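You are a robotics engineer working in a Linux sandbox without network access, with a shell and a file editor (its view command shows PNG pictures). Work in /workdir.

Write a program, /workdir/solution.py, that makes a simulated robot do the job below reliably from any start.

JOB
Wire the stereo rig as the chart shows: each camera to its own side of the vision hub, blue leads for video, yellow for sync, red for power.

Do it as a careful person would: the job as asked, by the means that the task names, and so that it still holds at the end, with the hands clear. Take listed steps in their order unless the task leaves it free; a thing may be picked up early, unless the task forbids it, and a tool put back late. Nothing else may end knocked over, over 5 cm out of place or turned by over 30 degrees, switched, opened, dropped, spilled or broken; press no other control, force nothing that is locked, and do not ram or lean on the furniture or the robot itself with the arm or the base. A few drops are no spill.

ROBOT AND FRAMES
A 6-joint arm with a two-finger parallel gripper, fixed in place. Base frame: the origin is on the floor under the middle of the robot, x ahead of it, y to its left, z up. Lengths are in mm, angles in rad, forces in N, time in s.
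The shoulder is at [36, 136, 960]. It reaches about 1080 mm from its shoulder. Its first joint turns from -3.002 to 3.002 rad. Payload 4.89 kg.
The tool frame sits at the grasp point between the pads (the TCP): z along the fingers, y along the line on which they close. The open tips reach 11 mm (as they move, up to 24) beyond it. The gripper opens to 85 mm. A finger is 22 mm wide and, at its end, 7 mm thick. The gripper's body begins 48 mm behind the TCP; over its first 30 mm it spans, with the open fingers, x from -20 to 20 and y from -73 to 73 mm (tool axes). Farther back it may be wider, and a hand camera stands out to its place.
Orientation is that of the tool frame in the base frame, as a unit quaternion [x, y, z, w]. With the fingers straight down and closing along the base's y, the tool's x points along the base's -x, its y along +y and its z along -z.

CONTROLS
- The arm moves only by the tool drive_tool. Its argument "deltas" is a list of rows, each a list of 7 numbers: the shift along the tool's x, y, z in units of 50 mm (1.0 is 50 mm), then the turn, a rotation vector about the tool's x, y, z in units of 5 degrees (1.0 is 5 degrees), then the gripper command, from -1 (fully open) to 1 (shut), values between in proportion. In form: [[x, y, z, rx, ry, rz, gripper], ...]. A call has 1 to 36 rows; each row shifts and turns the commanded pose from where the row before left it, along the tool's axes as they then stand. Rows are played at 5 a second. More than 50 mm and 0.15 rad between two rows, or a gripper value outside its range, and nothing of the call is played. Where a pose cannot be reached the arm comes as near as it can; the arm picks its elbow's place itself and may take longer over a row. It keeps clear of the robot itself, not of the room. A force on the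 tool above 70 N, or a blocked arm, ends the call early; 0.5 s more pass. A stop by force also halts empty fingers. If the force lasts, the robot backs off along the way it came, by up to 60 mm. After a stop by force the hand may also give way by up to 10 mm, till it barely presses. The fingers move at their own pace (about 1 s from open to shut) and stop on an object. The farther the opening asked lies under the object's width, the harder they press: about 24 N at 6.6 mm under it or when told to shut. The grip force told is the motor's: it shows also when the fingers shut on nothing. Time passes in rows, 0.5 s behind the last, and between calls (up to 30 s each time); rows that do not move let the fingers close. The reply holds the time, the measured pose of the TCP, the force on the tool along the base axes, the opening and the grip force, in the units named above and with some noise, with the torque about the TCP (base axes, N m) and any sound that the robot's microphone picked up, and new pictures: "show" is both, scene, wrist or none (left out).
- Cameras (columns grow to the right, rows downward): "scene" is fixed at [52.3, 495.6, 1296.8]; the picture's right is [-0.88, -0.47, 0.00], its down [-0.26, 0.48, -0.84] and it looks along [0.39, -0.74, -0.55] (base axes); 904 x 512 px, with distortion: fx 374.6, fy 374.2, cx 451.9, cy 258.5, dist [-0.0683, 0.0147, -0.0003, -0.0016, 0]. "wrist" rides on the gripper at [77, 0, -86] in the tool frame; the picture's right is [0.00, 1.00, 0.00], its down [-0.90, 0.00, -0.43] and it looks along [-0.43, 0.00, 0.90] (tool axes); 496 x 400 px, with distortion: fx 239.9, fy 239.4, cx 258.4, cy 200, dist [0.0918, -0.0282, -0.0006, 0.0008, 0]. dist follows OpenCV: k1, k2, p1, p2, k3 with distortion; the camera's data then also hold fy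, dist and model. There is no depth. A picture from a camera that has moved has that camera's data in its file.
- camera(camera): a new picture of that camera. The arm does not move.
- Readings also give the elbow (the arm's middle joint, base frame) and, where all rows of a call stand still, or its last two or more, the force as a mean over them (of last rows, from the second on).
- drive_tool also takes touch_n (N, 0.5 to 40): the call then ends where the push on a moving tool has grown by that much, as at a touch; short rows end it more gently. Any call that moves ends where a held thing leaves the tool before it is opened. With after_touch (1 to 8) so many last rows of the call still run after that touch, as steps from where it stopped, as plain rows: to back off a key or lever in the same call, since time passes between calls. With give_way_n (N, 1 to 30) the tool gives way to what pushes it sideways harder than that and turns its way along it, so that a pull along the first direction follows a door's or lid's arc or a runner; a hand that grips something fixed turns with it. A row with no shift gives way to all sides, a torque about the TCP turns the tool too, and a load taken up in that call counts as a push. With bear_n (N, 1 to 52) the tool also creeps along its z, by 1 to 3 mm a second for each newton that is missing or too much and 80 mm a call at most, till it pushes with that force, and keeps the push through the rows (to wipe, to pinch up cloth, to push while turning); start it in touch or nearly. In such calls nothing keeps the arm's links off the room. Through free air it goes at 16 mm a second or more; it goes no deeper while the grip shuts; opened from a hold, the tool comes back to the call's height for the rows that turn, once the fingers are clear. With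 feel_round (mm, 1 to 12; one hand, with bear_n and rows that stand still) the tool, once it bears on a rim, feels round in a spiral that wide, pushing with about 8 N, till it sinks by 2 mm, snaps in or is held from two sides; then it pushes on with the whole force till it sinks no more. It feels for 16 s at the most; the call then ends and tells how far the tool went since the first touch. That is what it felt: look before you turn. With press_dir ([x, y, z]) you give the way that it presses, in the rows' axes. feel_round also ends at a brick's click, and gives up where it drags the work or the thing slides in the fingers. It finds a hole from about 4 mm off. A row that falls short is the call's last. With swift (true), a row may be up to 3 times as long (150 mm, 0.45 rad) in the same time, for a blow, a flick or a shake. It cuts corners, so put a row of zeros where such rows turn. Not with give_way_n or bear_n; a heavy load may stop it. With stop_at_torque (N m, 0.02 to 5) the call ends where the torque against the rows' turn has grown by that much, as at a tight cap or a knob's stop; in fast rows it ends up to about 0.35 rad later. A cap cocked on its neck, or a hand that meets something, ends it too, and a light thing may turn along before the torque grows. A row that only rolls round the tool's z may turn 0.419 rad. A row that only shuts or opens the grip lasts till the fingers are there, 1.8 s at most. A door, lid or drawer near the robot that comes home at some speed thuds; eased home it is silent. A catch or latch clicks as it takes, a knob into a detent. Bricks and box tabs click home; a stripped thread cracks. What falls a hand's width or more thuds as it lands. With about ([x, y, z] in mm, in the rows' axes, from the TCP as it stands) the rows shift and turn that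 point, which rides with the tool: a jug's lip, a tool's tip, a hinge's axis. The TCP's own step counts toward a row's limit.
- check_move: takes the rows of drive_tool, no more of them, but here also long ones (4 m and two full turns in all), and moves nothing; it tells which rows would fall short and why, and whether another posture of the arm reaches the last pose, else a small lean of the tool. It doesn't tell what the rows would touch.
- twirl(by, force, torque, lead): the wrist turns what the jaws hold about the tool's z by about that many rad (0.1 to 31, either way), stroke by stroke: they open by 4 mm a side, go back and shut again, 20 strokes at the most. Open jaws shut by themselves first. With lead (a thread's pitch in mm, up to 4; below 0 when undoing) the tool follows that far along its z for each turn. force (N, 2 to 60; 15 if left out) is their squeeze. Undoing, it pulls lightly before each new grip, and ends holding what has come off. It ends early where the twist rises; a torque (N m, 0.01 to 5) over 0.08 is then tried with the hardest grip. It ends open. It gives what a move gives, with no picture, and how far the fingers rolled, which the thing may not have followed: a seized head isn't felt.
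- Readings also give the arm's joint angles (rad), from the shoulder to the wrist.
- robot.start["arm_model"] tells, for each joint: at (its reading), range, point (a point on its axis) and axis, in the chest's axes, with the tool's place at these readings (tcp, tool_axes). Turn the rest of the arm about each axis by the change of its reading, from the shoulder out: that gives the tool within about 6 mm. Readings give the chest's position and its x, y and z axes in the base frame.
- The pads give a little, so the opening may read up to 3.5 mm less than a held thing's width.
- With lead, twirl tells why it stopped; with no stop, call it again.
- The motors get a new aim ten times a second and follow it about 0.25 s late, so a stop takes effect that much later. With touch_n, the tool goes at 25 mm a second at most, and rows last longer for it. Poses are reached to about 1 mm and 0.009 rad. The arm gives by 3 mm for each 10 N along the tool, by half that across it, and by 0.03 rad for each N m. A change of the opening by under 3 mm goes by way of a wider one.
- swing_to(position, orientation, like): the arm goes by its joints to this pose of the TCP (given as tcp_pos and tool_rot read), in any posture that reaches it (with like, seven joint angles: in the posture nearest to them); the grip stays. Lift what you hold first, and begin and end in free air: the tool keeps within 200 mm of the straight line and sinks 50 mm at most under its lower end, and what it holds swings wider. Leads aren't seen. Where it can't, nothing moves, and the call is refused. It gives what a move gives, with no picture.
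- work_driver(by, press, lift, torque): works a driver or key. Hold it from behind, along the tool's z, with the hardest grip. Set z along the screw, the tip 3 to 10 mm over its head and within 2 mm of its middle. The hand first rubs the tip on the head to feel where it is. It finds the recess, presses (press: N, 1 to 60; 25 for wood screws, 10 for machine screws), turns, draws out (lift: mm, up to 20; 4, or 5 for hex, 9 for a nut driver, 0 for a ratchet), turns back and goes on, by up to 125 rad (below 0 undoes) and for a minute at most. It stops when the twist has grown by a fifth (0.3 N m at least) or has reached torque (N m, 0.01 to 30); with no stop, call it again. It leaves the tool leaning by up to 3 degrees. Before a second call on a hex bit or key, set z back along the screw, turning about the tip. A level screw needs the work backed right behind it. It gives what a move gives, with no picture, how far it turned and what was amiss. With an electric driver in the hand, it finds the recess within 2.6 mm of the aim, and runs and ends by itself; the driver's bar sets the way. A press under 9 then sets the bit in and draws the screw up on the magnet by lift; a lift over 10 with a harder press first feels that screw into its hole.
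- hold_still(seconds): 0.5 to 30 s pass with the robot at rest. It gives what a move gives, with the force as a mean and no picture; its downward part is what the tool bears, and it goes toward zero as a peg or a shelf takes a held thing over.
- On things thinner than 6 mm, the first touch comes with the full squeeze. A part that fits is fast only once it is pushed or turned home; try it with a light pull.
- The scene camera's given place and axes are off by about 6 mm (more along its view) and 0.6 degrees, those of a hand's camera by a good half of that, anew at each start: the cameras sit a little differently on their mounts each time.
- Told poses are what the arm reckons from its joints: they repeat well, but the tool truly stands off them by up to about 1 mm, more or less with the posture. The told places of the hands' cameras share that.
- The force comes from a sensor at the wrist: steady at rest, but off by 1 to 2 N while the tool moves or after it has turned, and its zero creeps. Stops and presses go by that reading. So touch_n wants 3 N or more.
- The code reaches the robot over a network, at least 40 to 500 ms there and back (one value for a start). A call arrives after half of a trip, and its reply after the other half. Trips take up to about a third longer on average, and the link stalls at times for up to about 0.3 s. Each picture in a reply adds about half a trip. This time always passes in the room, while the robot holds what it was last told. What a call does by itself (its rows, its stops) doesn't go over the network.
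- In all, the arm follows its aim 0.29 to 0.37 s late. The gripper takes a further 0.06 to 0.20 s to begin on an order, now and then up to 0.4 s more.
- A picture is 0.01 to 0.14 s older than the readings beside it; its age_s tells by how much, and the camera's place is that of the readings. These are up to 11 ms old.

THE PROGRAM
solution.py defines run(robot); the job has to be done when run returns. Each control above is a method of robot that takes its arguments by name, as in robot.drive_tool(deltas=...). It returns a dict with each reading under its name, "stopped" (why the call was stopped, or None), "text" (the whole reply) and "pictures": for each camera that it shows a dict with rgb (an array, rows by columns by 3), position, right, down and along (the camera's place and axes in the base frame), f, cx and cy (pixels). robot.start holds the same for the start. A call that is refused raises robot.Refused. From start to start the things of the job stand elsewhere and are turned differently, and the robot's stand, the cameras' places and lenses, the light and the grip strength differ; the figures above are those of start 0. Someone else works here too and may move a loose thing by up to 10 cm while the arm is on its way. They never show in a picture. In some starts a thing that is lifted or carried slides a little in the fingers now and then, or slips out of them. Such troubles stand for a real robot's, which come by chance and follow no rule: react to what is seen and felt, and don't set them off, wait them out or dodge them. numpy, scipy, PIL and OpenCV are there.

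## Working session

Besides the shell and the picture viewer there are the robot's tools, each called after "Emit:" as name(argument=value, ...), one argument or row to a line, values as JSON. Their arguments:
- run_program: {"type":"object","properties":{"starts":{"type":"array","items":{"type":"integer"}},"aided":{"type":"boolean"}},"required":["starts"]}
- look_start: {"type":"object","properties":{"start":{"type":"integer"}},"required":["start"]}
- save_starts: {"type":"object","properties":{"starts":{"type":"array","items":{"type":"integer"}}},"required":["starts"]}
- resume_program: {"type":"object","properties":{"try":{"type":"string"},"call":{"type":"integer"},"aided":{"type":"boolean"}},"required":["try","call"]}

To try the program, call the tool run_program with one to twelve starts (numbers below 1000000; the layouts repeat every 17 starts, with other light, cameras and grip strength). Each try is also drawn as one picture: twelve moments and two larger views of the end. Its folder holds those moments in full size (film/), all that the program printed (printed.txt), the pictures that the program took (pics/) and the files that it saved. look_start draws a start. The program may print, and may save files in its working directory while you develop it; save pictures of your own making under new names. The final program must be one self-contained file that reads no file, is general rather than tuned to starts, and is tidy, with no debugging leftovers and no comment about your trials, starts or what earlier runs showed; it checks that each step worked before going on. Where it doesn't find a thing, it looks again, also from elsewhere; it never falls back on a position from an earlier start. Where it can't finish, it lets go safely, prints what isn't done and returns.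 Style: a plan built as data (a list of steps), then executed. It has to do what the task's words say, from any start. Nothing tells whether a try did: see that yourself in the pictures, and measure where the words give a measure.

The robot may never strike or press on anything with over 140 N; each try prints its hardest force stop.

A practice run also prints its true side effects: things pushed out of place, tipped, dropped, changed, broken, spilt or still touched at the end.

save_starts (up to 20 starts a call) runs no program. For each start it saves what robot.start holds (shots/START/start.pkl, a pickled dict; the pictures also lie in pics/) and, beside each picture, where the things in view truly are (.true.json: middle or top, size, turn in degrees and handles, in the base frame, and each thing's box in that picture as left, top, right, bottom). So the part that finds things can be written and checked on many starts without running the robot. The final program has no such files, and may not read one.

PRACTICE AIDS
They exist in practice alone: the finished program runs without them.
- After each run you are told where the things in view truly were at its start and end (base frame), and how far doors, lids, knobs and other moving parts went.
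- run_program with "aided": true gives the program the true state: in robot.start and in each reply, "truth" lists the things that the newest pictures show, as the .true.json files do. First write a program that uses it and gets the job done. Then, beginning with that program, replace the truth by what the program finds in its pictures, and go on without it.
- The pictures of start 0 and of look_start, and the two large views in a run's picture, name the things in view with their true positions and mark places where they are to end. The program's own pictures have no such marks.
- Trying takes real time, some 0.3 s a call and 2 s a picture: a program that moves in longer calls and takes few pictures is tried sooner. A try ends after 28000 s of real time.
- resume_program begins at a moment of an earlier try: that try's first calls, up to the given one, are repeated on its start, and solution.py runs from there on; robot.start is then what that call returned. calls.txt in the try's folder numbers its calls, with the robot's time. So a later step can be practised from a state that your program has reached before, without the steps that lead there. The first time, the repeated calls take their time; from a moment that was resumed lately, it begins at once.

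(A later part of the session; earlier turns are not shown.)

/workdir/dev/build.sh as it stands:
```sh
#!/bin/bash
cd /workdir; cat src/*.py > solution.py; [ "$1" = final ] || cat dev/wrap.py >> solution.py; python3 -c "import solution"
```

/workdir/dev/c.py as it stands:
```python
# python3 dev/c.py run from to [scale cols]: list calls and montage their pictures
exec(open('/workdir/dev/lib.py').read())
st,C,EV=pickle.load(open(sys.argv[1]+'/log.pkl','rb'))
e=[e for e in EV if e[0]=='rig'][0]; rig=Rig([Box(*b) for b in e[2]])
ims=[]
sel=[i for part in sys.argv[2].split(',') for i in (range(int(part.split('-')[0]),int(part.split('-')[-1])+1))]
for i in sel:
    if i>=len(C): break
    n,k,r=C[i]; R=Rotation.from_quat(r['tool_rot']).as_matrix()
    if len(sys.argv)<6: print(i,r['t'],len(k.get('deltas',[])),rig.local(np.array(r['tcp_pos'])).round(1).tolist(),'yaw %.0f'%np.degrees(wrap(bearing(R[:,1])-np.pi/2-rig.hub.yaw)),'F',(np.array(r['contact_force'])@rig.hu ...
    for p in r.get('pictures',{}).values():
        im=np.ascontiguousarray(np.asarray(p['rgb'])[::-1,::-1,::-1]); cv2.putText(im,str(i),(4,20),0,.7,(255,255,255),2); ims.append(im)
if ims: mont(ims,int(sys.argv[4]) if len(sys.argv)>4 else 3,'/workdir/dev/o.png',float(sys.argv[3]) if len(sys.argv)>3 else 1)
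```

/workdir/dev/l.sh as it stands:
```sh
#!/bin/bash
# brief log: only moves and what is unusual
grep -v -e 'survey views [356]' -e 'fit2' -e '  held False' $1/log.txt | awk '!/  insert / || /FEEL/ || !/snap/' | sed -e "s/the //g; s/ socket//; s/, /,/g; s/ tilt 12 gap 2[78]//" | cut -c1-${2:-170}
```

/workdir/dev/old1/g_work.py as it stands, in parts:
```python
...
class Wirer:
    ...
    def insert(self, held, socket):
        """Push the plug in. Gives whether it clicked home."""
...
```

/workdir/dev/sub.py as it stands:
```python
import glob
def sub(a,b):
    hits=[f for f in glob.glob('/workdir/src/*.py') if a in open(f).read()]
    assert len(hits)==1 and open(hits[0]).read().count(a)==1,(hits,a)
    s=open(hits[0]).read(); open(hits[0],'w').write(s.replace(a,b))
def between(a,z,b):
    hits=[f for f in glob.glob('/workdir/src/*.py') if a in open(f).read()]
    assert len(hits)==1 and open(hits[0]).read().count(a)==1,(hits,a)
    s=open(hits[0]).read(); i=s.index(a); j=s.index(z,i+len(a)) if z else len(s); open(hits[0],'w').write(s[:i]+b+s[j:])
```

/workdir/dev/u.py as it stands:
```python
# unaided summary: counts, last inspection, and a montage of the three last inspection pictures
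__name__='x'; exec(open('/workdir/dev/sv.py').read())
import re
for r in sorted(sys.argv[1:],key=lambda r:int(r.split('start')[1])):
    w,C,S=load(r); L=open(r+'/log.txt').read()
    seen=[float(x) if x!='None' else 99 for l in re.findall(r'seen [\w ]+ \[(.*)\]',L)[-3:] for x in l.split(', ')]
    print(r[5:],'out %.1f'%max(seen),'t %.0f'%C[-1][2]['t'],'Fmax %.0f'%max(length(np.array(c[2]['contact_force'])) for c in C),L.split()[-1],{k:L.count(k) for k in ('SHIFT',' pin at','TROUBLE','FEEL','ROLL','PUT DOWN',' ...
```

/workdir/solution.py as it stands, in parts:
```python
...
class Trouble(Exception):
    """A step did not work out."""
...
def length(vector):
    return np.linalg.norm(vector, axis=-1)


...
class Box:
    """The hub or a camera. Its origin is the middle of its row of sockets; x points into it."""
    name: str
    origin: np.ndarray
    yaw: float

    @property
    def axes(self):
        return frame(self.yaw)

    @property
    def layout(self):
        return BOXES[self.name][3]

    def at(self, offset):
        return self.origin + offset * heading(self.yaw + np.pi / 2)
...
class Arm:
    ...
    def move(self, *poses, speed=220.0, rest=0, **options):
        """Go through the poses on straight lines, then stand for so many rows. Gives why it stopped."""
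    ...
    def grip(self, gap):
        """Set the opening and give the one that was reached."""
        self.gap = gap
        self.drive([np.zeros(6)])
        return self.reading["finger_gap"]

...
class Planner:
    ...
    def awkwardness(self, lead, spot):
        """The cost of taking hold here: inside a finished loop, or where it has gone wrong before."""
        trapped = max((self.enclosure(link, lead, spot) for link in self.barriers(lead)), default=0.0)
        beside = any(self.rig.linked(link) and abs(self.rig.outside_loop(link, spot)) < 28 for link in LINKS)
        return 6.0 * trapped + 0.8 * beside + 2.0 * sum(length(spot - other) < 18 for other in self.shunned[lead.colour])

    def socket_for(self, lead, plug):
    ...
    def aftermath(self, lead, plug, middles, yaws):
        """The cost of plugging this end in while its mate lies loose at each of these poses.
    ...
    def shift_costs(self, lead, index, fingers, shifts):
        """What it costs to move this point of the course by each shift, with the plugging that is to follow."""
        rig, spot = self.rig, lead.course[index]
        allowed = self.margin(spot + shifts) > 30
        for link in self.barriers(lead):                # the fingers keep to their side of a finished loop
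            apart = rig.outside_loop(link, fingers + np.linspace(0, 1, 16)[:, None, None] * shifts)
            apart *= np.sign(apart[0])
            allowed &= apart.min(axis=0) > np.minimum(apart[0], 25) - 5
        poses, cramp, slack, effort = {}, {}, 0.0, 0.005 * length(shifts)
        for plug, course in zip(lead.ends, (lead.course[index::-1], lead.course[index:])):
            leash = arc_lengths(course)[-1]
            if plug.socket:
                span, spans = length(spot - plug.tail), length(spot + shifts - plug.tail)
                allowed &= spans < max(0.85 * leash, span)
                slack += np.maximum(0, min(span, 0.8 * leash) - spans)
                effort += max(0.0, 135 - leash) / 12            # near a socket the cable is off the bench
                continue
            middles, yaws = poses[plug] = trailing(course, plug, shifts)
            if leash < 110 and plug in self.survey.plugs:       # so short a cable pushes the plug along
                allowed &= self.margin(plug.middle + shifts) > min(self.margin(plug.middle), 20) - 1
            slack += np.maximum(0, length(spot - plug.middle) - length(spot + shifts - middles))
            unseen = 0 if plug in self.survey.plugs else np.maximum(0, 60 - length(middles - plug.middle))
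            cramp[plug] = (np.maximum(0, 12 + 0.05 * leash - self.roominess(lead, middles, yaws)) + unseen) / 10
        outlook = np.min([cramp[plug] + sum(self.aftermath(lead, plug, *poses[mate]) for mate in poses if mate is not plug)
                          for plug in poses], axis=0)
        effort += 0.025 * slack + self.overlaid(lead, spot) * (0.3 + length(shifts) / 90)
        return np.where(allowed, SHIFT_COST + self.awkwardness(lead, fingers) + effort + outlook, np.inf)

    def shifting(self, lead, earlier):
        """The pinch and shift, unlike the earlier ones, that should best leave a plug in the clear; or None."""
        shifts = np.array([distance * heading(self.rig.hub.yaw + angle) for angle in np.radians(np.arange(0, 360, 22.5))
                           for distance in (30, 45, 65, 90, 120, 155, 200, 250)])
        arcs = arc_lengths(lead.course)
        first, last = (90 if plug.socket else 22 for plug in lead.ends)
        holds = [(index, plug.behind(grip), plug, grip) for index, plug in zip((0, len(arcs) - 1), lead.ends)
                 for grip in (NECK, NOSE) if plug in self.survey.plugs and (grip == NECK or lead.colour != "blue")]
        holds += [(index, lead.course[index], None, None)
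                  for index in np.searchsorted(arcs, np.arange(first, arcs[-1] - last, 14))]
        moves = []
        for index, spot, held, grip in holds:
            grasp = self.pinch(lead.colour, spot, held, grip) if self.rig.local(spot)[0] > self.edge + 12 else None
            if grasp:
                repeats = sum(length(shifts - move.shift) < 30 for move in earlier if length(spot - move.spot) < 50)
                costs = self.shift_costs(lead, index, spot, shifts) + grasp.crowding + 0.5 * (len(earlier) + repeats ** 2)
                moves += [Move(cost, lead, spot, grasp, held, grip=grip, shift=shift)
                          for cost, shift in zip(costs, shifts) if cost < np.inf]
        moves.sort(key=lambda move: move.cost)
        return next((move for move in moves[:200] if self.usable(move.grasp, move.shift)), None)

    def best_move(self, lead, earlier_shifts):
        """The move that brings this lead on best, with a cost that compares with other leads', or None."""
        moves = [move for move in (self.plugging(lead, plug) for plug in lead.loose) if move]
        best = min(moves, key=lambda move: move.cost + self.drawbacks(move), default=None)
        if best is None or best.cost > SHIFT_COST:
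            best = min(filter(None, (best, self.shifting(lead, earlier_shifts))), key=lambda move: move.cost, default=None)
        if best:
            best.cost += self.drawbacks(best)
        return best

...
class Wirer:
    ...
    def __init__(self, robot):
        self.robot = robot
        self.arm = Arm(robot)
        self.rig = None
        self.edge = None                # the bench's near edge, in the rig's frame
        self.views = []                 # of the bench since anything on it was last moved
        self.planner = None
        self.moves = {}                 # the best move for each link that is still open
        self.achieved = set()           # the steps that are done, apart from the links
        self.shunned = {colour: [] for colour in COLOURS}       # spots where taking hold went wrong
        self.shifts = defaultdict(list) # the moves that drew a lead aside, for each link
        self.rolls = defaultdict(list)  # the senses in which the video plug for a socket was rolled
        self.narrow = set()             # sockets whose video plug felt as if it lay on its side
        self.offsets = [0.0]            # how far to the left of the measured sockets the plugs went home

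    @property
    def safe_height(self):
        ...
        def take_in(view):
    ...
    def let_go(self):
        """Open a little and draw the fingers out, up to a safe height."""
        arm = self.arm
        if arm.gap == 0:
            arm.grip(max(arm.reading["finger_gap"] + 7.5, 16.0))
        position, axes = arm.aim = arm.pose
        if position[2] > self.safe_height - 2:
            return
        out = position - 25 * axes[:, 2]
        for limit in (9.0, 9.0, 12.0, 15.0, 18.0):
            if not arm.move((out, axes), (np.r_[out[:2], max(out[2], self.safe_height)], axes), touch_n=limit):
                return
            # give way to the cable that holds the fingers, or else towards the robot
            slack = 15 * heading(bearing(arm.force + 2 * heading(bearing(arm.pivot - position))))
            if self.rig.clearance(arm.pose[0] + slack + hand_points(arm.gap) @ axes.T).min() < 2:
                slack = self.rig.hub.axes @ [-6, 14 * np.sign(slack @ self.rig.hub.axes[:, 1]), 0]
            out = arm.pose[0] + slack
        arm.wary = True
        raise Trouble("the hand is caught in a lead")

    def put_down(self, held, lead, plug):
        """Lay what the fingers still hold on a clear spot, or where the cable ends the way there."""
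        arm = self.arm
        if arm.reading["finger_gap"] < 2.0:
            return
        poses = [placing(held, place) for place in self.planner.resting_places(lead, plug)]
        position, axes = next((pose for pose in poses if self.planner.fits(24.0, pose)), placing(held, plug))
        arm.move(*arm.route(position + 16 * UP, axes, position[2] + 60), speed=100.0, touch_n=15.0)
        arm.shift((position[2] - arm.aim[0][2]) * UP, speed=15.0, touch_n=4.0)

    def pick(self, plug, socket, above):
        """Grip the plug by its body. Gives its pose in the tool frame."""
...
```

View /workdir/dev/o.png

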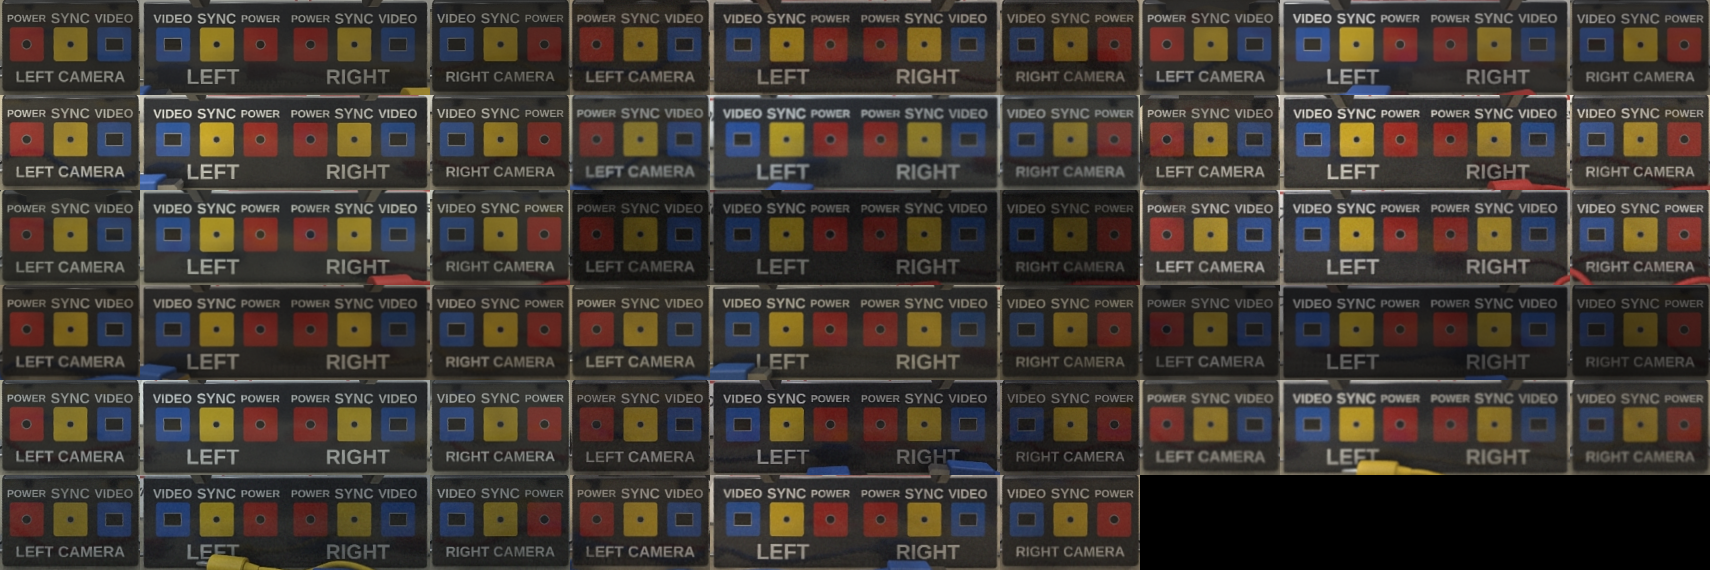

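```bash
cd /workdir && cat > /tmp/e10.py <<'EOF'
import sys; sys.path.insert(0,'/workdir/dev')
from sub import sub,between
sub('''        error = take_in(self.views.pop())
''','''        error = take_in(self.views.pop()) if self.views else np.inf
''')
sub('''        raise Trouble("the sockets could not be measured")''','''        self.achieved.discard("find_rig")
        raise Trouble("the sockets could not be measured")''')
EOF
python3 /tmp/e10.py; for r in runs/01[678]_* runs/020_*; do grep -q thud $r/log.txt && { echo $r; grep -v -e fit2 -e 'survey views' $r/log.txt | grep -B1 thud | cut -c1-140; }; done; dev/build.sh final; awk 'length>120{print FILENAME": "FNR": "length}' src/*.py; python3 -m pyflakes solution.py 2>&1 | head
```

```text
runs/020_start104
[44 135s] SHIFT 0.3 left boot at [-43. 326.] by [-28.  11.] lean 0 b[-27, 348, 8]@54 b[-13, 90, 41]@0
[53 159s]   heard thud
src/f_plan.py: 224: 121
src/f_plan.py: 318: 123
src/f_plan.py: 338: 122
src/f_plan.py: 349: 123
python3.13: No module named pyflakes
```

```bash
cd /workdir && python3 dev/c.py runs/020_start104 43-54 0.8 4 | cut -c1-120; sed -n '/^\[53 /,+2p' runs/020_start104/log.txt | cut -c1-150
```

```text
43 135.2 12 [-138.5, -226.2, 262.4] yaw 0 F [0.3, 0.0, 0.1] gap 85.1  
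44 143.1 17 [2.3, 389.2, 122.8] yaw 54 F [-0.9, -0.8, -2.6] gap 11.7  
45 145.5 4 [-43.8, 325.9, 48.7] yaw 55 F [-0.6, -0.6, -2.2] gap 11.7  
46 147.6 6 [-43.7, 325.6, 28.3] yaw 55 F [0.0, 0.0, 0.2] gap 11.7  
47 149.1 1 [-43.8, 325.6, 28.3] yaw 55 F [0.0, -0.1, 0.0] gap 8.8  
48 150.8 4 [-71.4, 337.5, 48.4] yaw 55 F [0.7, 0.1, -0.9] gap 8.8  
49 152.6 1 [-71.3, 337.3, 29.1] yaw 55 F [-0.3, -0.1, 0.7] gap 8.8  
50 154.1 1 [-71.3, 337.3, 29.3] yaw 55 F [-0.1, 0.1, 1.0] gap 12.3  
51 158.7 3 [-71.4, 337.8, 121.8] yaw 55 F [-0.3, -0.0, -0.9] gap 12.3  
52 161.2 8 [-138.6, 223.2, 262.2] yaw -0 F [1.0, 1.2, 2.2] gap 85.1 thud 
53 164.7 12 [-138.5, -226.5, 261.3] yaw -0 F [1.0, 0.5, 2.2] gap 85.1  
54 172.2 17 [-44.2, 385.6, 135.1] yaw 63 F [-0.2, -0.9, -0.5] gap 27.5  
[53 159s]   heard thud
[54 165s] PLUG -2.0 b[-66, 344, 8]@63 -> the left camera's blue socket tilt 12 gap 28 mate b[-13, 90, 41]@0
[56 175s]   fit2 [-0.1  0.   0.6] pitch 0.7 yaw -0.1 off 0.00
```

View /workdir/dev/o.png

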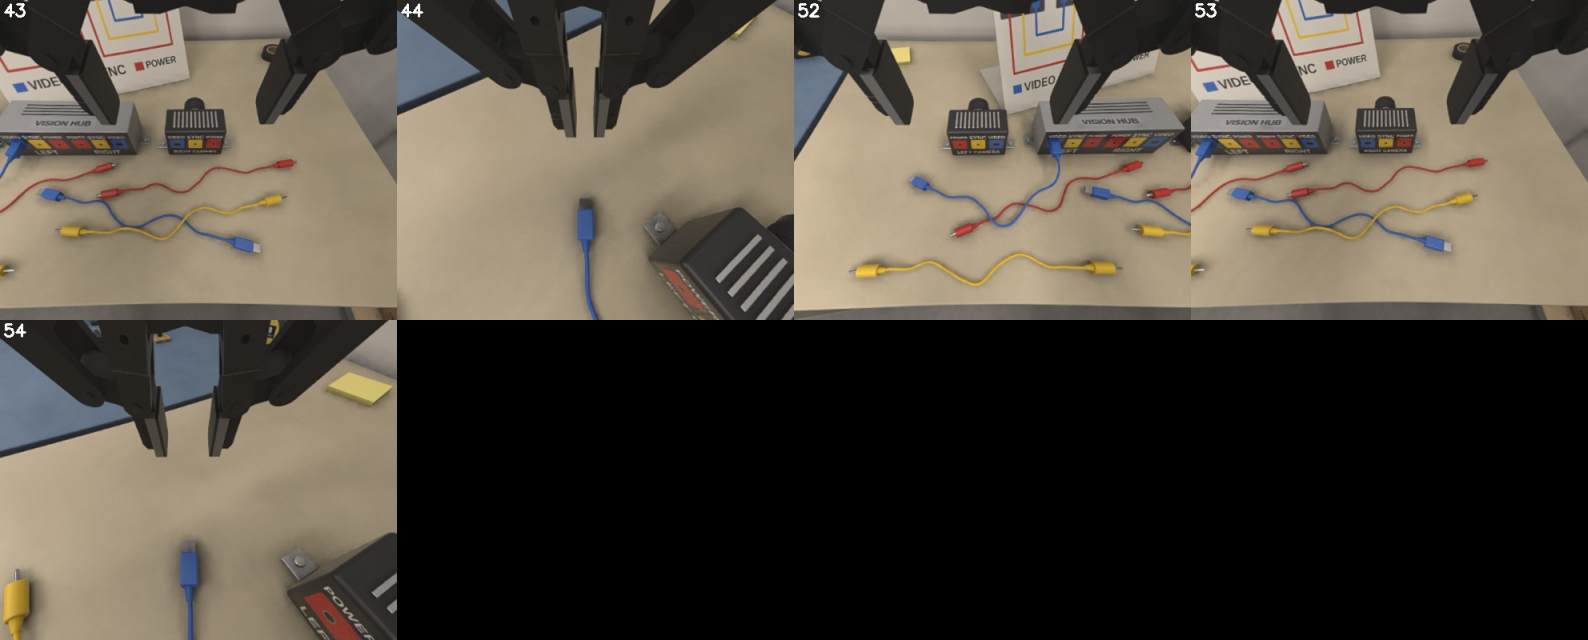

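```bash
cd /workdir && cat > /tmp/e11.py <<'EOF'
import sys; sys.path.insert(0,'/workdir/dev')
from sub import sub,between
sub('''        if arm.gap == 0:
            arm.grip(max(arm.reading["finger_gap"] + 7.5, 16.0))
''','''        if arm.gap < 17.0:
            arm.grip(max(arm.reading["finger_gap"] + 7.5, 17.0))
''')
sub('''touch_n=4.0)
        arm.grip(grasp.gap)
''','''touch_n=4.0)
''')
sub('''        return 6.0 * trapped + 0.8 * beside + 2.0 * sum(length(spot - other) < 18 for other in self.shunned[lead.colour])
''','''        failures = sum(length(spot - other) < 18 for other in self.shunned[lead.colour])
        return 6.0 * trapped + 0.8 * beside + 2.0 * failures
''')
sub('''        outlook = np.min([cramp[plug] + sum(self.aftermath(lead, plug, *poses[mate]) for mate in poses if mate is not plug)
                          for plug in poses], axis=0)
''','''        outlook = np.min([sum(self.aftermath(lead, plug, *poses[mate]) for mate in poses if mate is not plug)
                          + cramp[plug] for plug in poses], axis=0)
''')
sub('''                costs = self.shift_costs(lead, index, spot, shifts) + grasp.crowding + 0.5 * (len(earlier) + repeats ** 2)
''','''                costs = self.shift_costs(lead, index, spot, shifts) + grasp.crowding
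                costs += 0.5 * (len(earlier) + repeats ** 2)
''')
sub('''            best = min(filter(None, (best, self.shifting(lead, earlier_shifts))), key=lambda move: move.cost, default=None)
''','''            options = filter(None, (best, self.shifting(lead, earlier_shifts)))
            best = min(options, key=lambda move: move.cost, default=None)
''')
between('''        self.edge = None                # the bench's''','''    @property
    def safe_height''','''        self.edge = None                    # the bench's near edge, in the rig's frame
        self.views = []                     # of the bench since anything on it was last moved
        self.planner = None
        self.moves = {}                     # the best move for each link that is still open
        self.achieved = set()               # the steps that are done, apart from the links
        self.shunned = defaultdict(list)    # for each colour, the spots where taking hold went wrong
        self.shifts = defaultdict(list)     # for each link, the moves that drew its lead aside
        self.rolls = defaultdict(list)      # for each socket, the senses in which its video plug was rolled
        self.narrow = set()                 # sockets whose video plug felt as if it lay on its side
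        self.offsets = [0.0]                # how far to the left of the measured sockets the plugs went home

''')
EOF
python3 /tmp/e11.py; dev/build.sh final; awk 'length>120{print FILENAME": "FNR": "length}' solution.py; python3 - <<'EOF'
import ast,re
s=open('/workdir/solution.py').read(); t=ast.parse(s)
names=[n.name for n in ast.walk(t) if isinstance(n,(ast.FunctionDef,ast.ClassDef))]+[x.id for n in t.body if isinstance(n,ast.Assign) for g in n.targets for x in ast.walk(g) if isinstance(x,ast.Name)]+[a.asname or a.name for n in t.body if isinstance(n,(ast.Import,ast.ImportFrom)) for a in n.names]
print('unused',[n for n in names if len(re.findall(r'\b'+n+r'\b',s))<2])
for f in ast.walk(t):
    if isinstance(f,ast.FunctionDef):
        st={x.id for x in ast.walk(f) if isinstance(x,ast.Name) and isinstance(x.ctx,ast.Store)}|{a.arg for a in f.args.args}; ld={x.id for x in ast.walk(f) if isinstance(x,ast.Name) and isinstance(x.ctx,ast.Load)}
        if st-ld-{'_','self'}: print(f.name,st-ld-{'_','self'})
print(len(s.split('\n')),re.findall(r'open\(|pickle|truth|\n\n\n\n',s))
EOF
grep -n "^# ----" -B2 solution.py | head -60 | tr '\n' '|' | cut -c1-900
```

```text
unused ['run', '__str__']
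1687 []
13-from scipy.spatial.transform import Rotation|14-|15:# ---------------------------------------------------------------- the parts|--|41-|42-|43:# ---------------------------------------------------------------- geometry|--|235-|236-|237:# ---------------------------------------------------------------- pictures|--|378-|379-|380:# ---------------------------------------------------------------- plugs and leads in the pictures|--|731-|732-|733:# ---------------------------------------------------------------- the arm|--|873-|874-|875:# ---------------------------------------------------------------- where to take hold|--|1255-|1256-|1257:# ---------------------------------------------------------------- the work|--|1638-|1639-|1640:# ---------------------------------------------------------------- the plan|
```

```bash
cd /workdir && cp solution.py dev/final_candidate.py && dev/build.sh
```

```text
(no output)
```

Emit:
run_program(
  starts=[109,110,111,112,113,114,115,116],
)

```text
start 109: the program ran to its end; ended at 508 s after 210 calls; force stops 0; side effects: none; picture: runs/022_start109/film.png
truly, at the start (base frame, mm): yellow sync lead middle [683.0, 275.0, 748.0]; yellow sync plug middle [715.0, 106.0, 747.0], turned -174.0 degrees; yellow sync plug middle [676.0, 442.0, 747.0], turned 8.0 degrees; red power lead middle [684.0, 212.0, 744.0]; red power plug middle [662.0, 46.0, 747.0], turned 179.0 degrees; red power plug middle [721.0, 375.0, 747.0], turned -14.0 degrees; blue video lead middle [709.0, 195.0, 743.0]; blue video plug middle [734.0, 29.0, 747.0], turned -172.0 degrees; blue video plug middle [681.0, 360.0, 747.0], turned 10.0 degrees; blue video lead middle [683.0, -245.0, 743.0]; blue video plug middle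 [682.0, -75.0, 747.0], turned 0.0 degrees; blue video plug middle [684.0, -415.0, 747.0], turned -180.0 degrees; yellow sync lead middle [743.0, -254.0, 743.0]; yellow sync plug middle [753.0, -84.0, 747.0], turned -3.0 degrees; yellow sync plug middle [733.0, -424.0, 747.0], turned 177.0 degrees; red power lead middle [865.0, -208.0, 743.0]
truly, at the end (base frame, mm): yellow sync lead middle [786.0, 154.0, 763.0]; yellow sync plug middle [868.0, 55.0, 780.0], turned -90.0 degrees; yellow sync plug middle [868.0, 235.0, 780.0], turned -90.0 degrees; red power lead middle [802.0, 144.0, 763.0]; red power plug middle [866.0, 21.0, 780.0], turned -92.0 degrees; red power plug middle [866.0, 269.0, 780.0], turned -88.0 degrees; blue video lead middle [773.0, 147.0, 762.0]; blue video plug middle [868.0, 90.0, 780.0], turned -90.0 degrees; blue video plug middle [867.0, 200.0, 780.0], turned -90.0 degrees; blue video lead middle [774.0, -136.0, 765.0]; blue video plug middle [868.0, -90.0, 780.0], turned -90.0 degrees; blue video plug middle [868.0, -200.0, 780.0], turned -90.0 degrees; yellow sync lead middle [783.0, -141.0, 765.0]; yellow sync plug middle [868.0, -55.0, 780.0], turned -90.0 degrees; yellow sync plug middle [868.0, -235.0, 780.0], turned -90.0 degrees; red power lead middle [804.0, -147.0, 766.0]
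All six leads are plugged in.

start 110: the program ran to its end; ended at 453 s after 201 calls; force stops 0; side effects: none; picture: runs/022_start110/film.png
truly, at the start (base frame, mm): yellow sync lead middle [521.0, 120.0, 743.0]; yellow sync plug middle [517.0, -51.0, 747.0], turned 179.0 degrees; yellow sync plug middle [526.0, 290.0, 747.0], turned -1.0 degrees; red power lead middle [580.0, 219.0, 743.0]; red power plug middle [597.0, 52.0, 747.0], turned -174.0 degrees; red power plug middle [563.0, 387.0, 747.0], turned 6.0 degrees; blue video lead middle [640.0, 199.0, 743.0]; blue video plug middle [654.0, 30.0, 747.0], turned -175.0 degrees; blue video plug middle [624.0, 368.0, 747.0], turned 5.0 degrees; blue video lead middle [577.0, -301.0, 743.0]; blue video plug middle [527.0, -138.0, 747.0], turned 17.0 degrees; blue video plug middle [627.0, -463.0, 747.0], turned -163.0 degrees; yellow sync lead middle [652.0, -215.0, 743.0]; yellow sync plug middle [609.0, -50.0, 747.0], turned 15.0 degrees; yellow sync plug middle [696.0, -380.0, 747.0], turned -165.0 degrees; red power lead middle [716.0, -239.0, 747.0]
truly, at the end (base frame, mm): yellow sync lead middle [633.0, 98.0, 764.0]; yellow sync plug middle [718.0, 5.0, 780.0], turned -90.0 degrees; yellow sync plug middle [718.0, 185.0, 780.0], turned -90.0 degrees; red power lead middle [650.0, 96.0, 771.0]; red power plug middle [716.0, -30.0, 780.0], turned -90.0 degrees; red power plug middle [716.0, 220.0, 780.0], turned -90.0 degrees; blue video lead middle [623.0, 96.0, 762.0]; blue video plug middle [717.0, 40.0, 780.0], turned -90.0 degrees; blue video plug middle [717.0, 150.0, 780.0], turned -90.0 degrees; blue video lead middle [624.0, -185.0, 765.0]; blue video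 plug middle [718.0, -140.0, 780.0], turned -90.0 degrees; blue video plug middle [718.0, -250.0, 780.0], turned -90.0 degrees; yellow sync lead middle [633.0, -191.0, 765.0]; yellow sync plug middle [718.0, -105.0, 780.0], turned -90.0 degrees; yellow sync plug middle [718.0, -285.0, 780.0], turned -90.0 degrees; red power lead middle [658.0, -200.0, 766.0]
All six leads are plugged in.

start 111: the program ran to its end; ended at 670 s after 256 calls; force stops 0; side effects: none; picture: runs/022_start111/film.png
truly, at the start (base frame, mm): yellow sync lead middle [676.0, 389.0, 743.0]; yellow sync plug middle [656.0, 220.0, 747.0], turned 173.0 degrees; yellow sync plug middle [696.0, 558.0, 747.0], turned -7.0 degrees; red power lead middle [758.0, 385.0, 743.0]; red power plug middle [699.0, 227.0, 747.0], turned 160.0 degrees; red power plug middle [816.0, 543.0, 747.0], turned -20.0 degrees; blue video lead middle [843.0, 361.0, 744.0]; blue video plug middle [811.0, 193.0, 747.0], turned 163.0 degrees; blue video plug middle [908.0, 519.0, 747.0], turned -16.0 degrees; blue video lead middle [635.0, -21.0, 743.0]; blue video plug middle [617.0, 148.0, 747.0], turned 6.0 degrees; blue video plug middle [653.0, -190.0, 747.0], turned -174.0 degrees; yellow sync lead middle [801.0, -75.0, 743.0]; yellow sync plug middle [784.0, 95.0, 747.0], turned 6.0 degrees; yellow sync plug middle [818.0, -245.0, 747.0], turned -174.0 degrees; red power lead middle [777.0, -171.0, 743.0]
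truly, at the end (base frame, mm): yellow sync lead middle [734.0, 250.0, 770.0]; yellow sync plug middle [818.0, 155.0, 780.0], turned -90.0 degrees; yellow sync plug middle [818.0, 335.0, 780.0], turned -90.0 degrees; red power lead middle [748.0, 244.0, 770.0]; red power plug middle [816.0, 120.0, 780.0], turned -91.0 degrees; red power plug middle [816.0, 370.0, 780.0], turned -90.0 degrees; blue video lead middle [722.0, 244.0, 762.0]; blue video plug middle [818.0, 190.0, 780.0], turned -90.0 degrees; blue video plug middle [818.0, 300.0, 780.0], turned -90.0 degrees; blue video lead middle [725.0, -36.0, 762.0]; blue video plug middle [818.0, 10.0, 780.0], turned -90.0 degrees; blue video plug middle [817.0, -100.0, 780.0], turned -90.0 degrees; yellow sync lead middle [737.0, -40.0, 759.0]; yellow sync plug middle [818.0, 45.0, 780.0], turned -90.0 degrees; yellow sync plug middle [818.0, -135.0, 780.0], turned -90.0 degrees; red power lead middle [762.0, -43.0, 758.0]
Setback (connect the right camera's yellow lead): the fingers did not close on the right thing.
All six leads are plugged in.

start 112: the program ran to its end; ended at 575 s after 243 calls; force stops 0; side effects: none; picture: runs/022_start112/film.png
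truly, at the start (base frame, mm): yellow sync lead middle [644.0, 211.0, 743.0]; yellow sync plug middle [645.0, 41.0, 747.0], turned -180.0 degrees; yellow sync plug middle [644.0, 382.0, 747.0], turned 0.0 degrees; red power lead middle [703.0, 266.0, 743.0]; red power plug middle [690.0, 99.0, 747.0], turned 176.0 degrees; red power plug middle [714.0, 434.0, 747.0], turned -4.0 degrees; blue video lead middle [812.0, 259.0, 743.0]; blue video plug middle [817.0, 89.0, 747.0], turned -178.0 degrees; blue video plug middle [805.0, 429.0, 747.0], turned 2.0 degrees; blue video lead middle [686.0, -130.0, 743.0]; blue video plug middle [738.0, 32.0, 747.0], turned -18.0 degrees; blue video plug middle [633.0, -292.0, 747.0], turned 162.0 degrees; yellow sync lead middle [771.0, -124.0, 743.0]; yellow sync plug middle [782.0, 47.0, 747.0], turned 4.0 degrees; yellow sync plug middle [804.0, -294.0, 747.0], turned -176.0 degrees; red power lead middle [821.0, -290.0, 745.0]
truly, at the end (base frame, mm): yellow sync lead middle [732.0, 148.0, 768.0]; yellow sync plug middle [818.0, 55.0, 780.0], turned -90.0 degrees; yellow sync plug middle [818.0, 235.0, 780.0], turned -90.0 degrees; red power lead middle [752.0, 144.0, 767.0]; red power plug middle [816.0, 20.0, 780.0], turned -90.0 degrees; red power plug middle [816.0, 270.0, 780.0], turned -90.0 degrees; blue video lead middle [723.0, 148.0, 762.0]; blue video plug middle [817.0, 90.0, 780.0], turned -90.0 degrees; blue video plug middle [817.0, 201.0, 780.0], turned -90.0 degrees; blue video lead middle [724.0, -136.0, 765.0]; blue video plug middle [818.0, -90.0, 780.0], turned -90.0 degrees; blue video plug middle [818.0, -200.0, 780.0], turned -90.0 degrees; yellow sync lead middle [732.0, -150.0, 759.0];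 yellow sync plug middle [818.0, -55.0, 780.0], turned -90.0 degrees; yellow sync plug middle [818.0, -235.0, 780.0], turned -90.0 degrees; red power lead middle [749.0, -144.0, 772.0]
All six leads are plugged in.

start 113: the program ran to its end; ended at 530 s after 213 calls; force stops 0; side effects: none; picture: runs/022_start113/film.png
truly, at the start (base frame, mm): yellow sync lead middle [463.0, 260.0, 743.0]; yellow sync plug middle [466.0, 89.0, 747.0], turned -179.0 degrees; yellow sync plug middle [460.0, 430.0, 747.0], turned 1.0 degrees; red power lead middle [591.0, 340.0, 743.0]; red power plug middle [639.0, 178.0, 747.0], turned -164.0 degrees; red power plug middle [543.0, 501.0, 747.0], turned 16.0 degrees; blue video lead middle [624.0, 227.0, 744.0]; blue video plug middle [644.0, 58.0, 747.0], turned -176.0 degrees; blue video plug middle [622.0, 397.0, 747.0], turned 4.0 degrees; blue video lead middle [501.0, -181.0, 743.0]; blue video plug middle [496.0, -12.0, 747.0], turned 2.0 degrees; blue video plug middle [506.0, -352.0, 747.0], turned -178.0 degrees; yellow sync lead middle [524.0, -30.0, 743.0]; yellow sync plug middle [503.0, 140.0, 747.0], turned 6.0 degrees; yellow sync plug middle [536.0, -200.0, 747.0], turned -174.0 degrees; red power lead middle [641.0, -164.0, 743.0]
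truly, at the end (base frame, mm): yellow sync lead middle [582.0, 247.0, 769.0]; yellow sync plug middle [668.0, 155.0, 780.0], turned -90.0 degrees; yellow sync plug middle [668.0, 335.0, 780.0], turned -90.0 degrees; red power lead middle [612.0, 246.0, 771.0]; red power plug middle [666.0, 120.0, 780.0], turned -91.0 degrees; red power plug middle [666.0, 370.0, 780.0], turned -90.0 degrees; blue video lead middle [576.0, 234.0, 764.0]; blue video plug middle [667.0, 190.0, 780.0], turned -90.0 degrees; blue video plug middle [668.0, 300.0, 780.0], turned -90.0 degrees; blue video lead middle [574.0, -36.0, 766.0]; blue video plug middle [668.0, 10.0, 780.0], turned -90.0 degrees; blue video plug middle [667.0, -100.0, 780.0], turned -90.0 degrees; yellow sync lead middle [584.0, -41.0, 766.0]; yellow sync plug middle [668.0, 45.0, 780.0], turned -90.0 degrees; yellow sync plug middle [668.0, -135.0, 780.0], turned -90.0 degrees; red power lead middle [604.0, -45.0, 768.0]
All six leads are plugged in.

start 114: the program ran to its end; ended at 549 s after 207 calls; force stops 0; side effects: none; picture: runs/022_start114/film.png
truly, at the start (base frame, mm): yellow sync lead middle [540.0, 201.0, 743.0]; yellow sync plug middle [522.0, 32.0, 747.0], turned 174.0 degrees; yellow sync plug middle [558.0, 371.0, 747.0], turned -6.0 degrees; red power lead middle [703.0, 309.0, 743.0]; red power plug middle [701.0, 141.0, 747.0], turned 179.0 degrees; red power plug middle [705.0, 477.0, 747.0], turned -1.0 degrees; blue video lead middle [662.0, 273.0, 743.0]; blue video plug middle [665.0, 104.0, 747.0], turned -179.0 degrees; blue video plug middle [659.0, 443.0, 747.0], turned 1.0 degrees; blue video lead middle [534.0, -258.0, 743.0]; blue video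 plug middle [539.0, -88.0, 747.0], turned -2.0 degrees; blue video plug middle [529.0, -428.0, 747.0], turned 178.0 degrees; yellow sync lead middle [683.0, -306.0, 743.0]; yellow sync plug middle [682.0, -136.0, 748.0], turned 1.0 degrees; yellow sync plug middle [685.0, -477.0, 747.0], turned -179.0 degrees; red power lead middle [681.0, -181.0, 743.0]
truly, at the end (base frame, mm): yellow sync lead middle [631.0, 148.0, 771.0]; yellow sync plug middle [718.0, 55.0, 780.0], turned -90.0 degrees; yellow sync plug middle [718.0, 235.0, 780.0], turned -90.0 degrees; red power lead middle [655.0, 142.0, 771.0]; red power plug middle [716.0, 20.0, 780.0], turned -90.0 degrees; red power plug middle [716.0, 270.0, 780.0], turned -89.0 degrees; blue video lead middle [665.0, 186.0, 765.0]; blue video plug middle [717.0, 90.0, 780.0], turned -90.0 degrees; blue video plug middle [717.0, 200.0, 779.0], turned -90.0 degrees; blue video lead middle [623.0, -137.0, 767.0]; blue video plug middle [718.0, -90.0, 780.0], turned -90.0 degrees; yellow sync lead middle [633.0, -142.0, 765.0]; yellow sync plug middle [718.0, -55.0, 780.0], turned -90.0 degrees; yellow sync plug middle [718.0, -235.0, 780.0], turned -90.0 degrees; red power lead middle [653.0, -145.0, 768.0]; red power plug middle [716.0, -20.0, 780.0], turned -90.0 degrees
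Setback (connect the left camera's red lead): the pin did not enter the left camera's red socket.
All six leads are plugged in.

start 115: the program ran to its end; ended at 498 s after 213 calls; force stops 0; side effects: none; picture: runs/022_start115/film.png
truly, at the start (base frame, mm): yellow sync lead middle [613.0, 176.0, 743.0]; yellow sync plug middle [612.0, 6.0, 747.0], turned 180.0 degrees; yellow sync plug middle [614.0, 347.0, 747.0], turned 0.0 degrees; red power lead middle [679.0, 247.0, 743.0]; red power plug middle [676.0, 79.0, 747.0], turned 179.0 degrees; red power plug middle [681.0, 415.0, 747.0], turned -1.0 degrees; blue video lead middle [727.0, 135.0, 743.0]; blue video plug middle [750.0, -33.0, 747.0], turned -172.0 degrees; blue video plug middle [704.0, 304.0, 747.0], turned 8.0 degrees; blue video lead middle [719.0, -293.0, 744.0]; blue video plug middle [761.0, -129.0, 747.0], turned -14.0 degrees; blue video plug middle [676.0, -458.0, 747.0], turned 166.0 degrees; yellow sync lead middle [666.0, -203.0, 743.0]; yellow sync plug middle [661.0, -33.0, 747.0], turned 2.0 degrees; yellow sync plug middle [670.0, -374.0, 747.0], turned -178.0 degrees; red power lead middle [735.0, -237.0, 743.0]
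truly, at the end (base frame, mm): yellow sync lead middle [682.0, 99.0, 768.0]; yellow sync plug middle [768.0, 5.0, 780.0], turned -90.0 degrees; yellow sync plug middle [768.0, 185.0, 780.0], turned -90.0 degrees; red power lead middle [699.0, 94.0, 770.0]; red power plug middle [766.0, -30.0, 780.0], turned -90.0 degrees; red power plug middle [765.0, 220.0, 780.0], turned -89.0 degrees; blue video lead middle [684.0, 88.0, 770.0]; blue video plug middle [767.0, 40.0, 780.0], turned 90.0 degrees; blue video plug middle [767.0, 151.0, 780.0], turned 90.0 degrees; blue video lead middle [678.0, -207.0, 777.0]; blue video plug middle [768.0, -140.0, 780.0], turned 90.0 degrees; blue video plug middle [768.0, -250.0, 780.0], turned 90.0 degrees; yellow sync lead middle [683.0, -191.0, 768.0]; yellow sync plug middle [768.0, -105.0, 780.0], turned -90.0 degrees; yellow sync plug middle [768.0, -285.0, 780.0], turned -90.0 degrees; red power lead middle [705.0, -196.0, 768.0]
All six leads are plugged in.

start 116: the program ran to its end; ended at 532 s after 210 calls; force stops 0; side effects: none; picture: runs/022_start116/film.png
truly, at the start (base frame, mm): yellow sync lead middle [536.0, 210.0, 743.0]; yellow sync plug middle [532.0, 40.0, 747.0], turned 179.0 degrees; yellow sync plug middle [539.0, 380.0, 747.0], turned -1.0 degrees; red power lead middle [685.0, 259.0, 743.0]; red power plug middle [685.0, 92.0, 747.0], turned 179.0 degrees; red power plug middle [683.0, 427.0, 747.0], turned -1.0 degrees; blue video lead middle [639.0, 155.0, 743.0]; blue video plug middle [621.0, -14.0, 747.0], turned 171.0 degrees; blue video plug middle [664.0, 324.0, 747.0], turned -14.0 degrees; blue video lead middle [548.0, -273.0, 743.0]; blue video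 plug middle [525.0, -105.0, 747.0], turned 8.0 degrees; blue video plug middle [571.0, -442.0, 747.0], turned -172.0 degrees; yellow sync lead middle [703.0, -183.0, 743.0]; yellow sync plug middle [716.0, -14.0, 747.0], turned -4.0 degrees; yellow sync plug middle [690.0, -353.0, 748.0], turned 175.0 degrees; red power lead middle [682.0, -292.0, 743.0]
truly, at the end (base frame, mm): yellow sync lead middle [632.0, 98.0, 768.0]; yellow sync plug middle [718.0, 5.0, 780.0], turned -90.0 degrees; yellow sync plug middle [718.0, 185.0, 780.0], turned -90.0 degrees; red power lead middle [652.0, 95.0, 767.0]; red power plug middle [716.0, -30.0, 780.0], turned -90.0 degrees; red power plug middle [716.0, 220.0, 780.0], turned -90.0 degrees; blue video lead middle [623.0, 97.0, 762.0]; blue video plug middle [717.0, 40.0, 780.0], turned -90.0 degrees; blue video plug middle [717.0, 150.0, 780.0], turned -90.0 degrees; blue video lead middle [625.0, -186.0, 761.0]; blue video plug middle [718.0, -140.0, 780.0], turned -90.0 degrees; blue video plug middle [718.0, -250.0, 780.0], turned -90.0 degrees; yellow sync lead middle [632.0, -191.0, 768.0]; yellow sync plug middle [717.0, -105.0, 780.0], turned -90.0 degrees; yellow sync plug middle [718.0, -285.0, 780.0], turned -90.0 degrees; red power lead middle [666.0, -200.0, 768.0]
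All six leads are plugged in.
```

```bash
cd /workdir; python3 dev/u.py runs/022_*; dev/l.sh runs/022_start111 150| grep -B2 -A1 TROUBLE;  dev/l.sh runs/022_start114 150| grep -B3 -A2 TROUBLE; dev/build.sh final; cmp solution.py dev/final_candidate.py
```

```text
022_start109 out 1.2 t 508 Fmax 20 12 {'SHIFT': 2}
022_start110 out 1.1 t 453 Fmax 20 12 {'SHIFT': 1, 'FEEL': 1}
022_start111 out 3.3 t 670 Fmax 26 12 {'SHIFT': 4, ' pin at': 1, 'TROUBLE': 1, 'FEEL': 2, 'PRESS': 1}
022_start112 out 1.0 t 575 Fmax 25 12 {'SHIFT': 4}
022_start113 out 1.0 t 530 Fmax 20 12 {'SHIFT': 2}
022_start114 out 1.4 t 548 Fmax 21 12 {'TROUBLE': 1, 'FEEL': 1, 'PUT DOWN': 1}
022_start115 out 1.0 t 498 Fmax 21 12 {'SHIFT': 2, 'FEEL': 1}
022_start116 out 1.7 t 532 Fmax 23 12 {'SHIFT': 2, ' pin at': 1}
[63 176s]   survey views 2 plugs 8 of 9 leads [('right','blue'),('left','blue'),('left','yellow'),('right','yellow'),('left','red')]
[66 185s] SHIFT -1.6 right cable at [-67. -18.] by [-83. -34.] lean 22 y[-40,22,8]@56 y[-13,-235,41]@-0
[71 200s]   TROUBLE take fingers did not close on right thing gap 0.0
[75 212s]   survey views 2 plugs 8 of 9 leads [('right','blue'),('left','blue'),('left','yellow'),('right','yellow'),('left','red')]
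[71 183s] PLUG -1.5 b[-78,375,8]@74 -> left camera's blue mate b[-13,90,41]@0
[86 221s] PLUG -1.7 r[-144,203,8]@64 -> left camera's red mate r[-13,20,41]@0
[94 255s]   insert  [-11.0,0.6,-0.7]!F-1 FEEL[-6.9,0.3,-7.3]!F-1
[94 255s]   TROUBLE enter pin did not enter left camera's red gap 14.5
[95 258s]   PUT DOWN
[101 281s] PLUG -1.8 r[-140,244,8]@75 -> left camera's red mate r[-13,20,41]@0
```

```bash
cd /workdir && cmp solution.py dev/final_candidate.py && echo same; wc -l solution.py; python -c "import solution; print('ok')"
```

```text
same
1686 solution.py
ok
```

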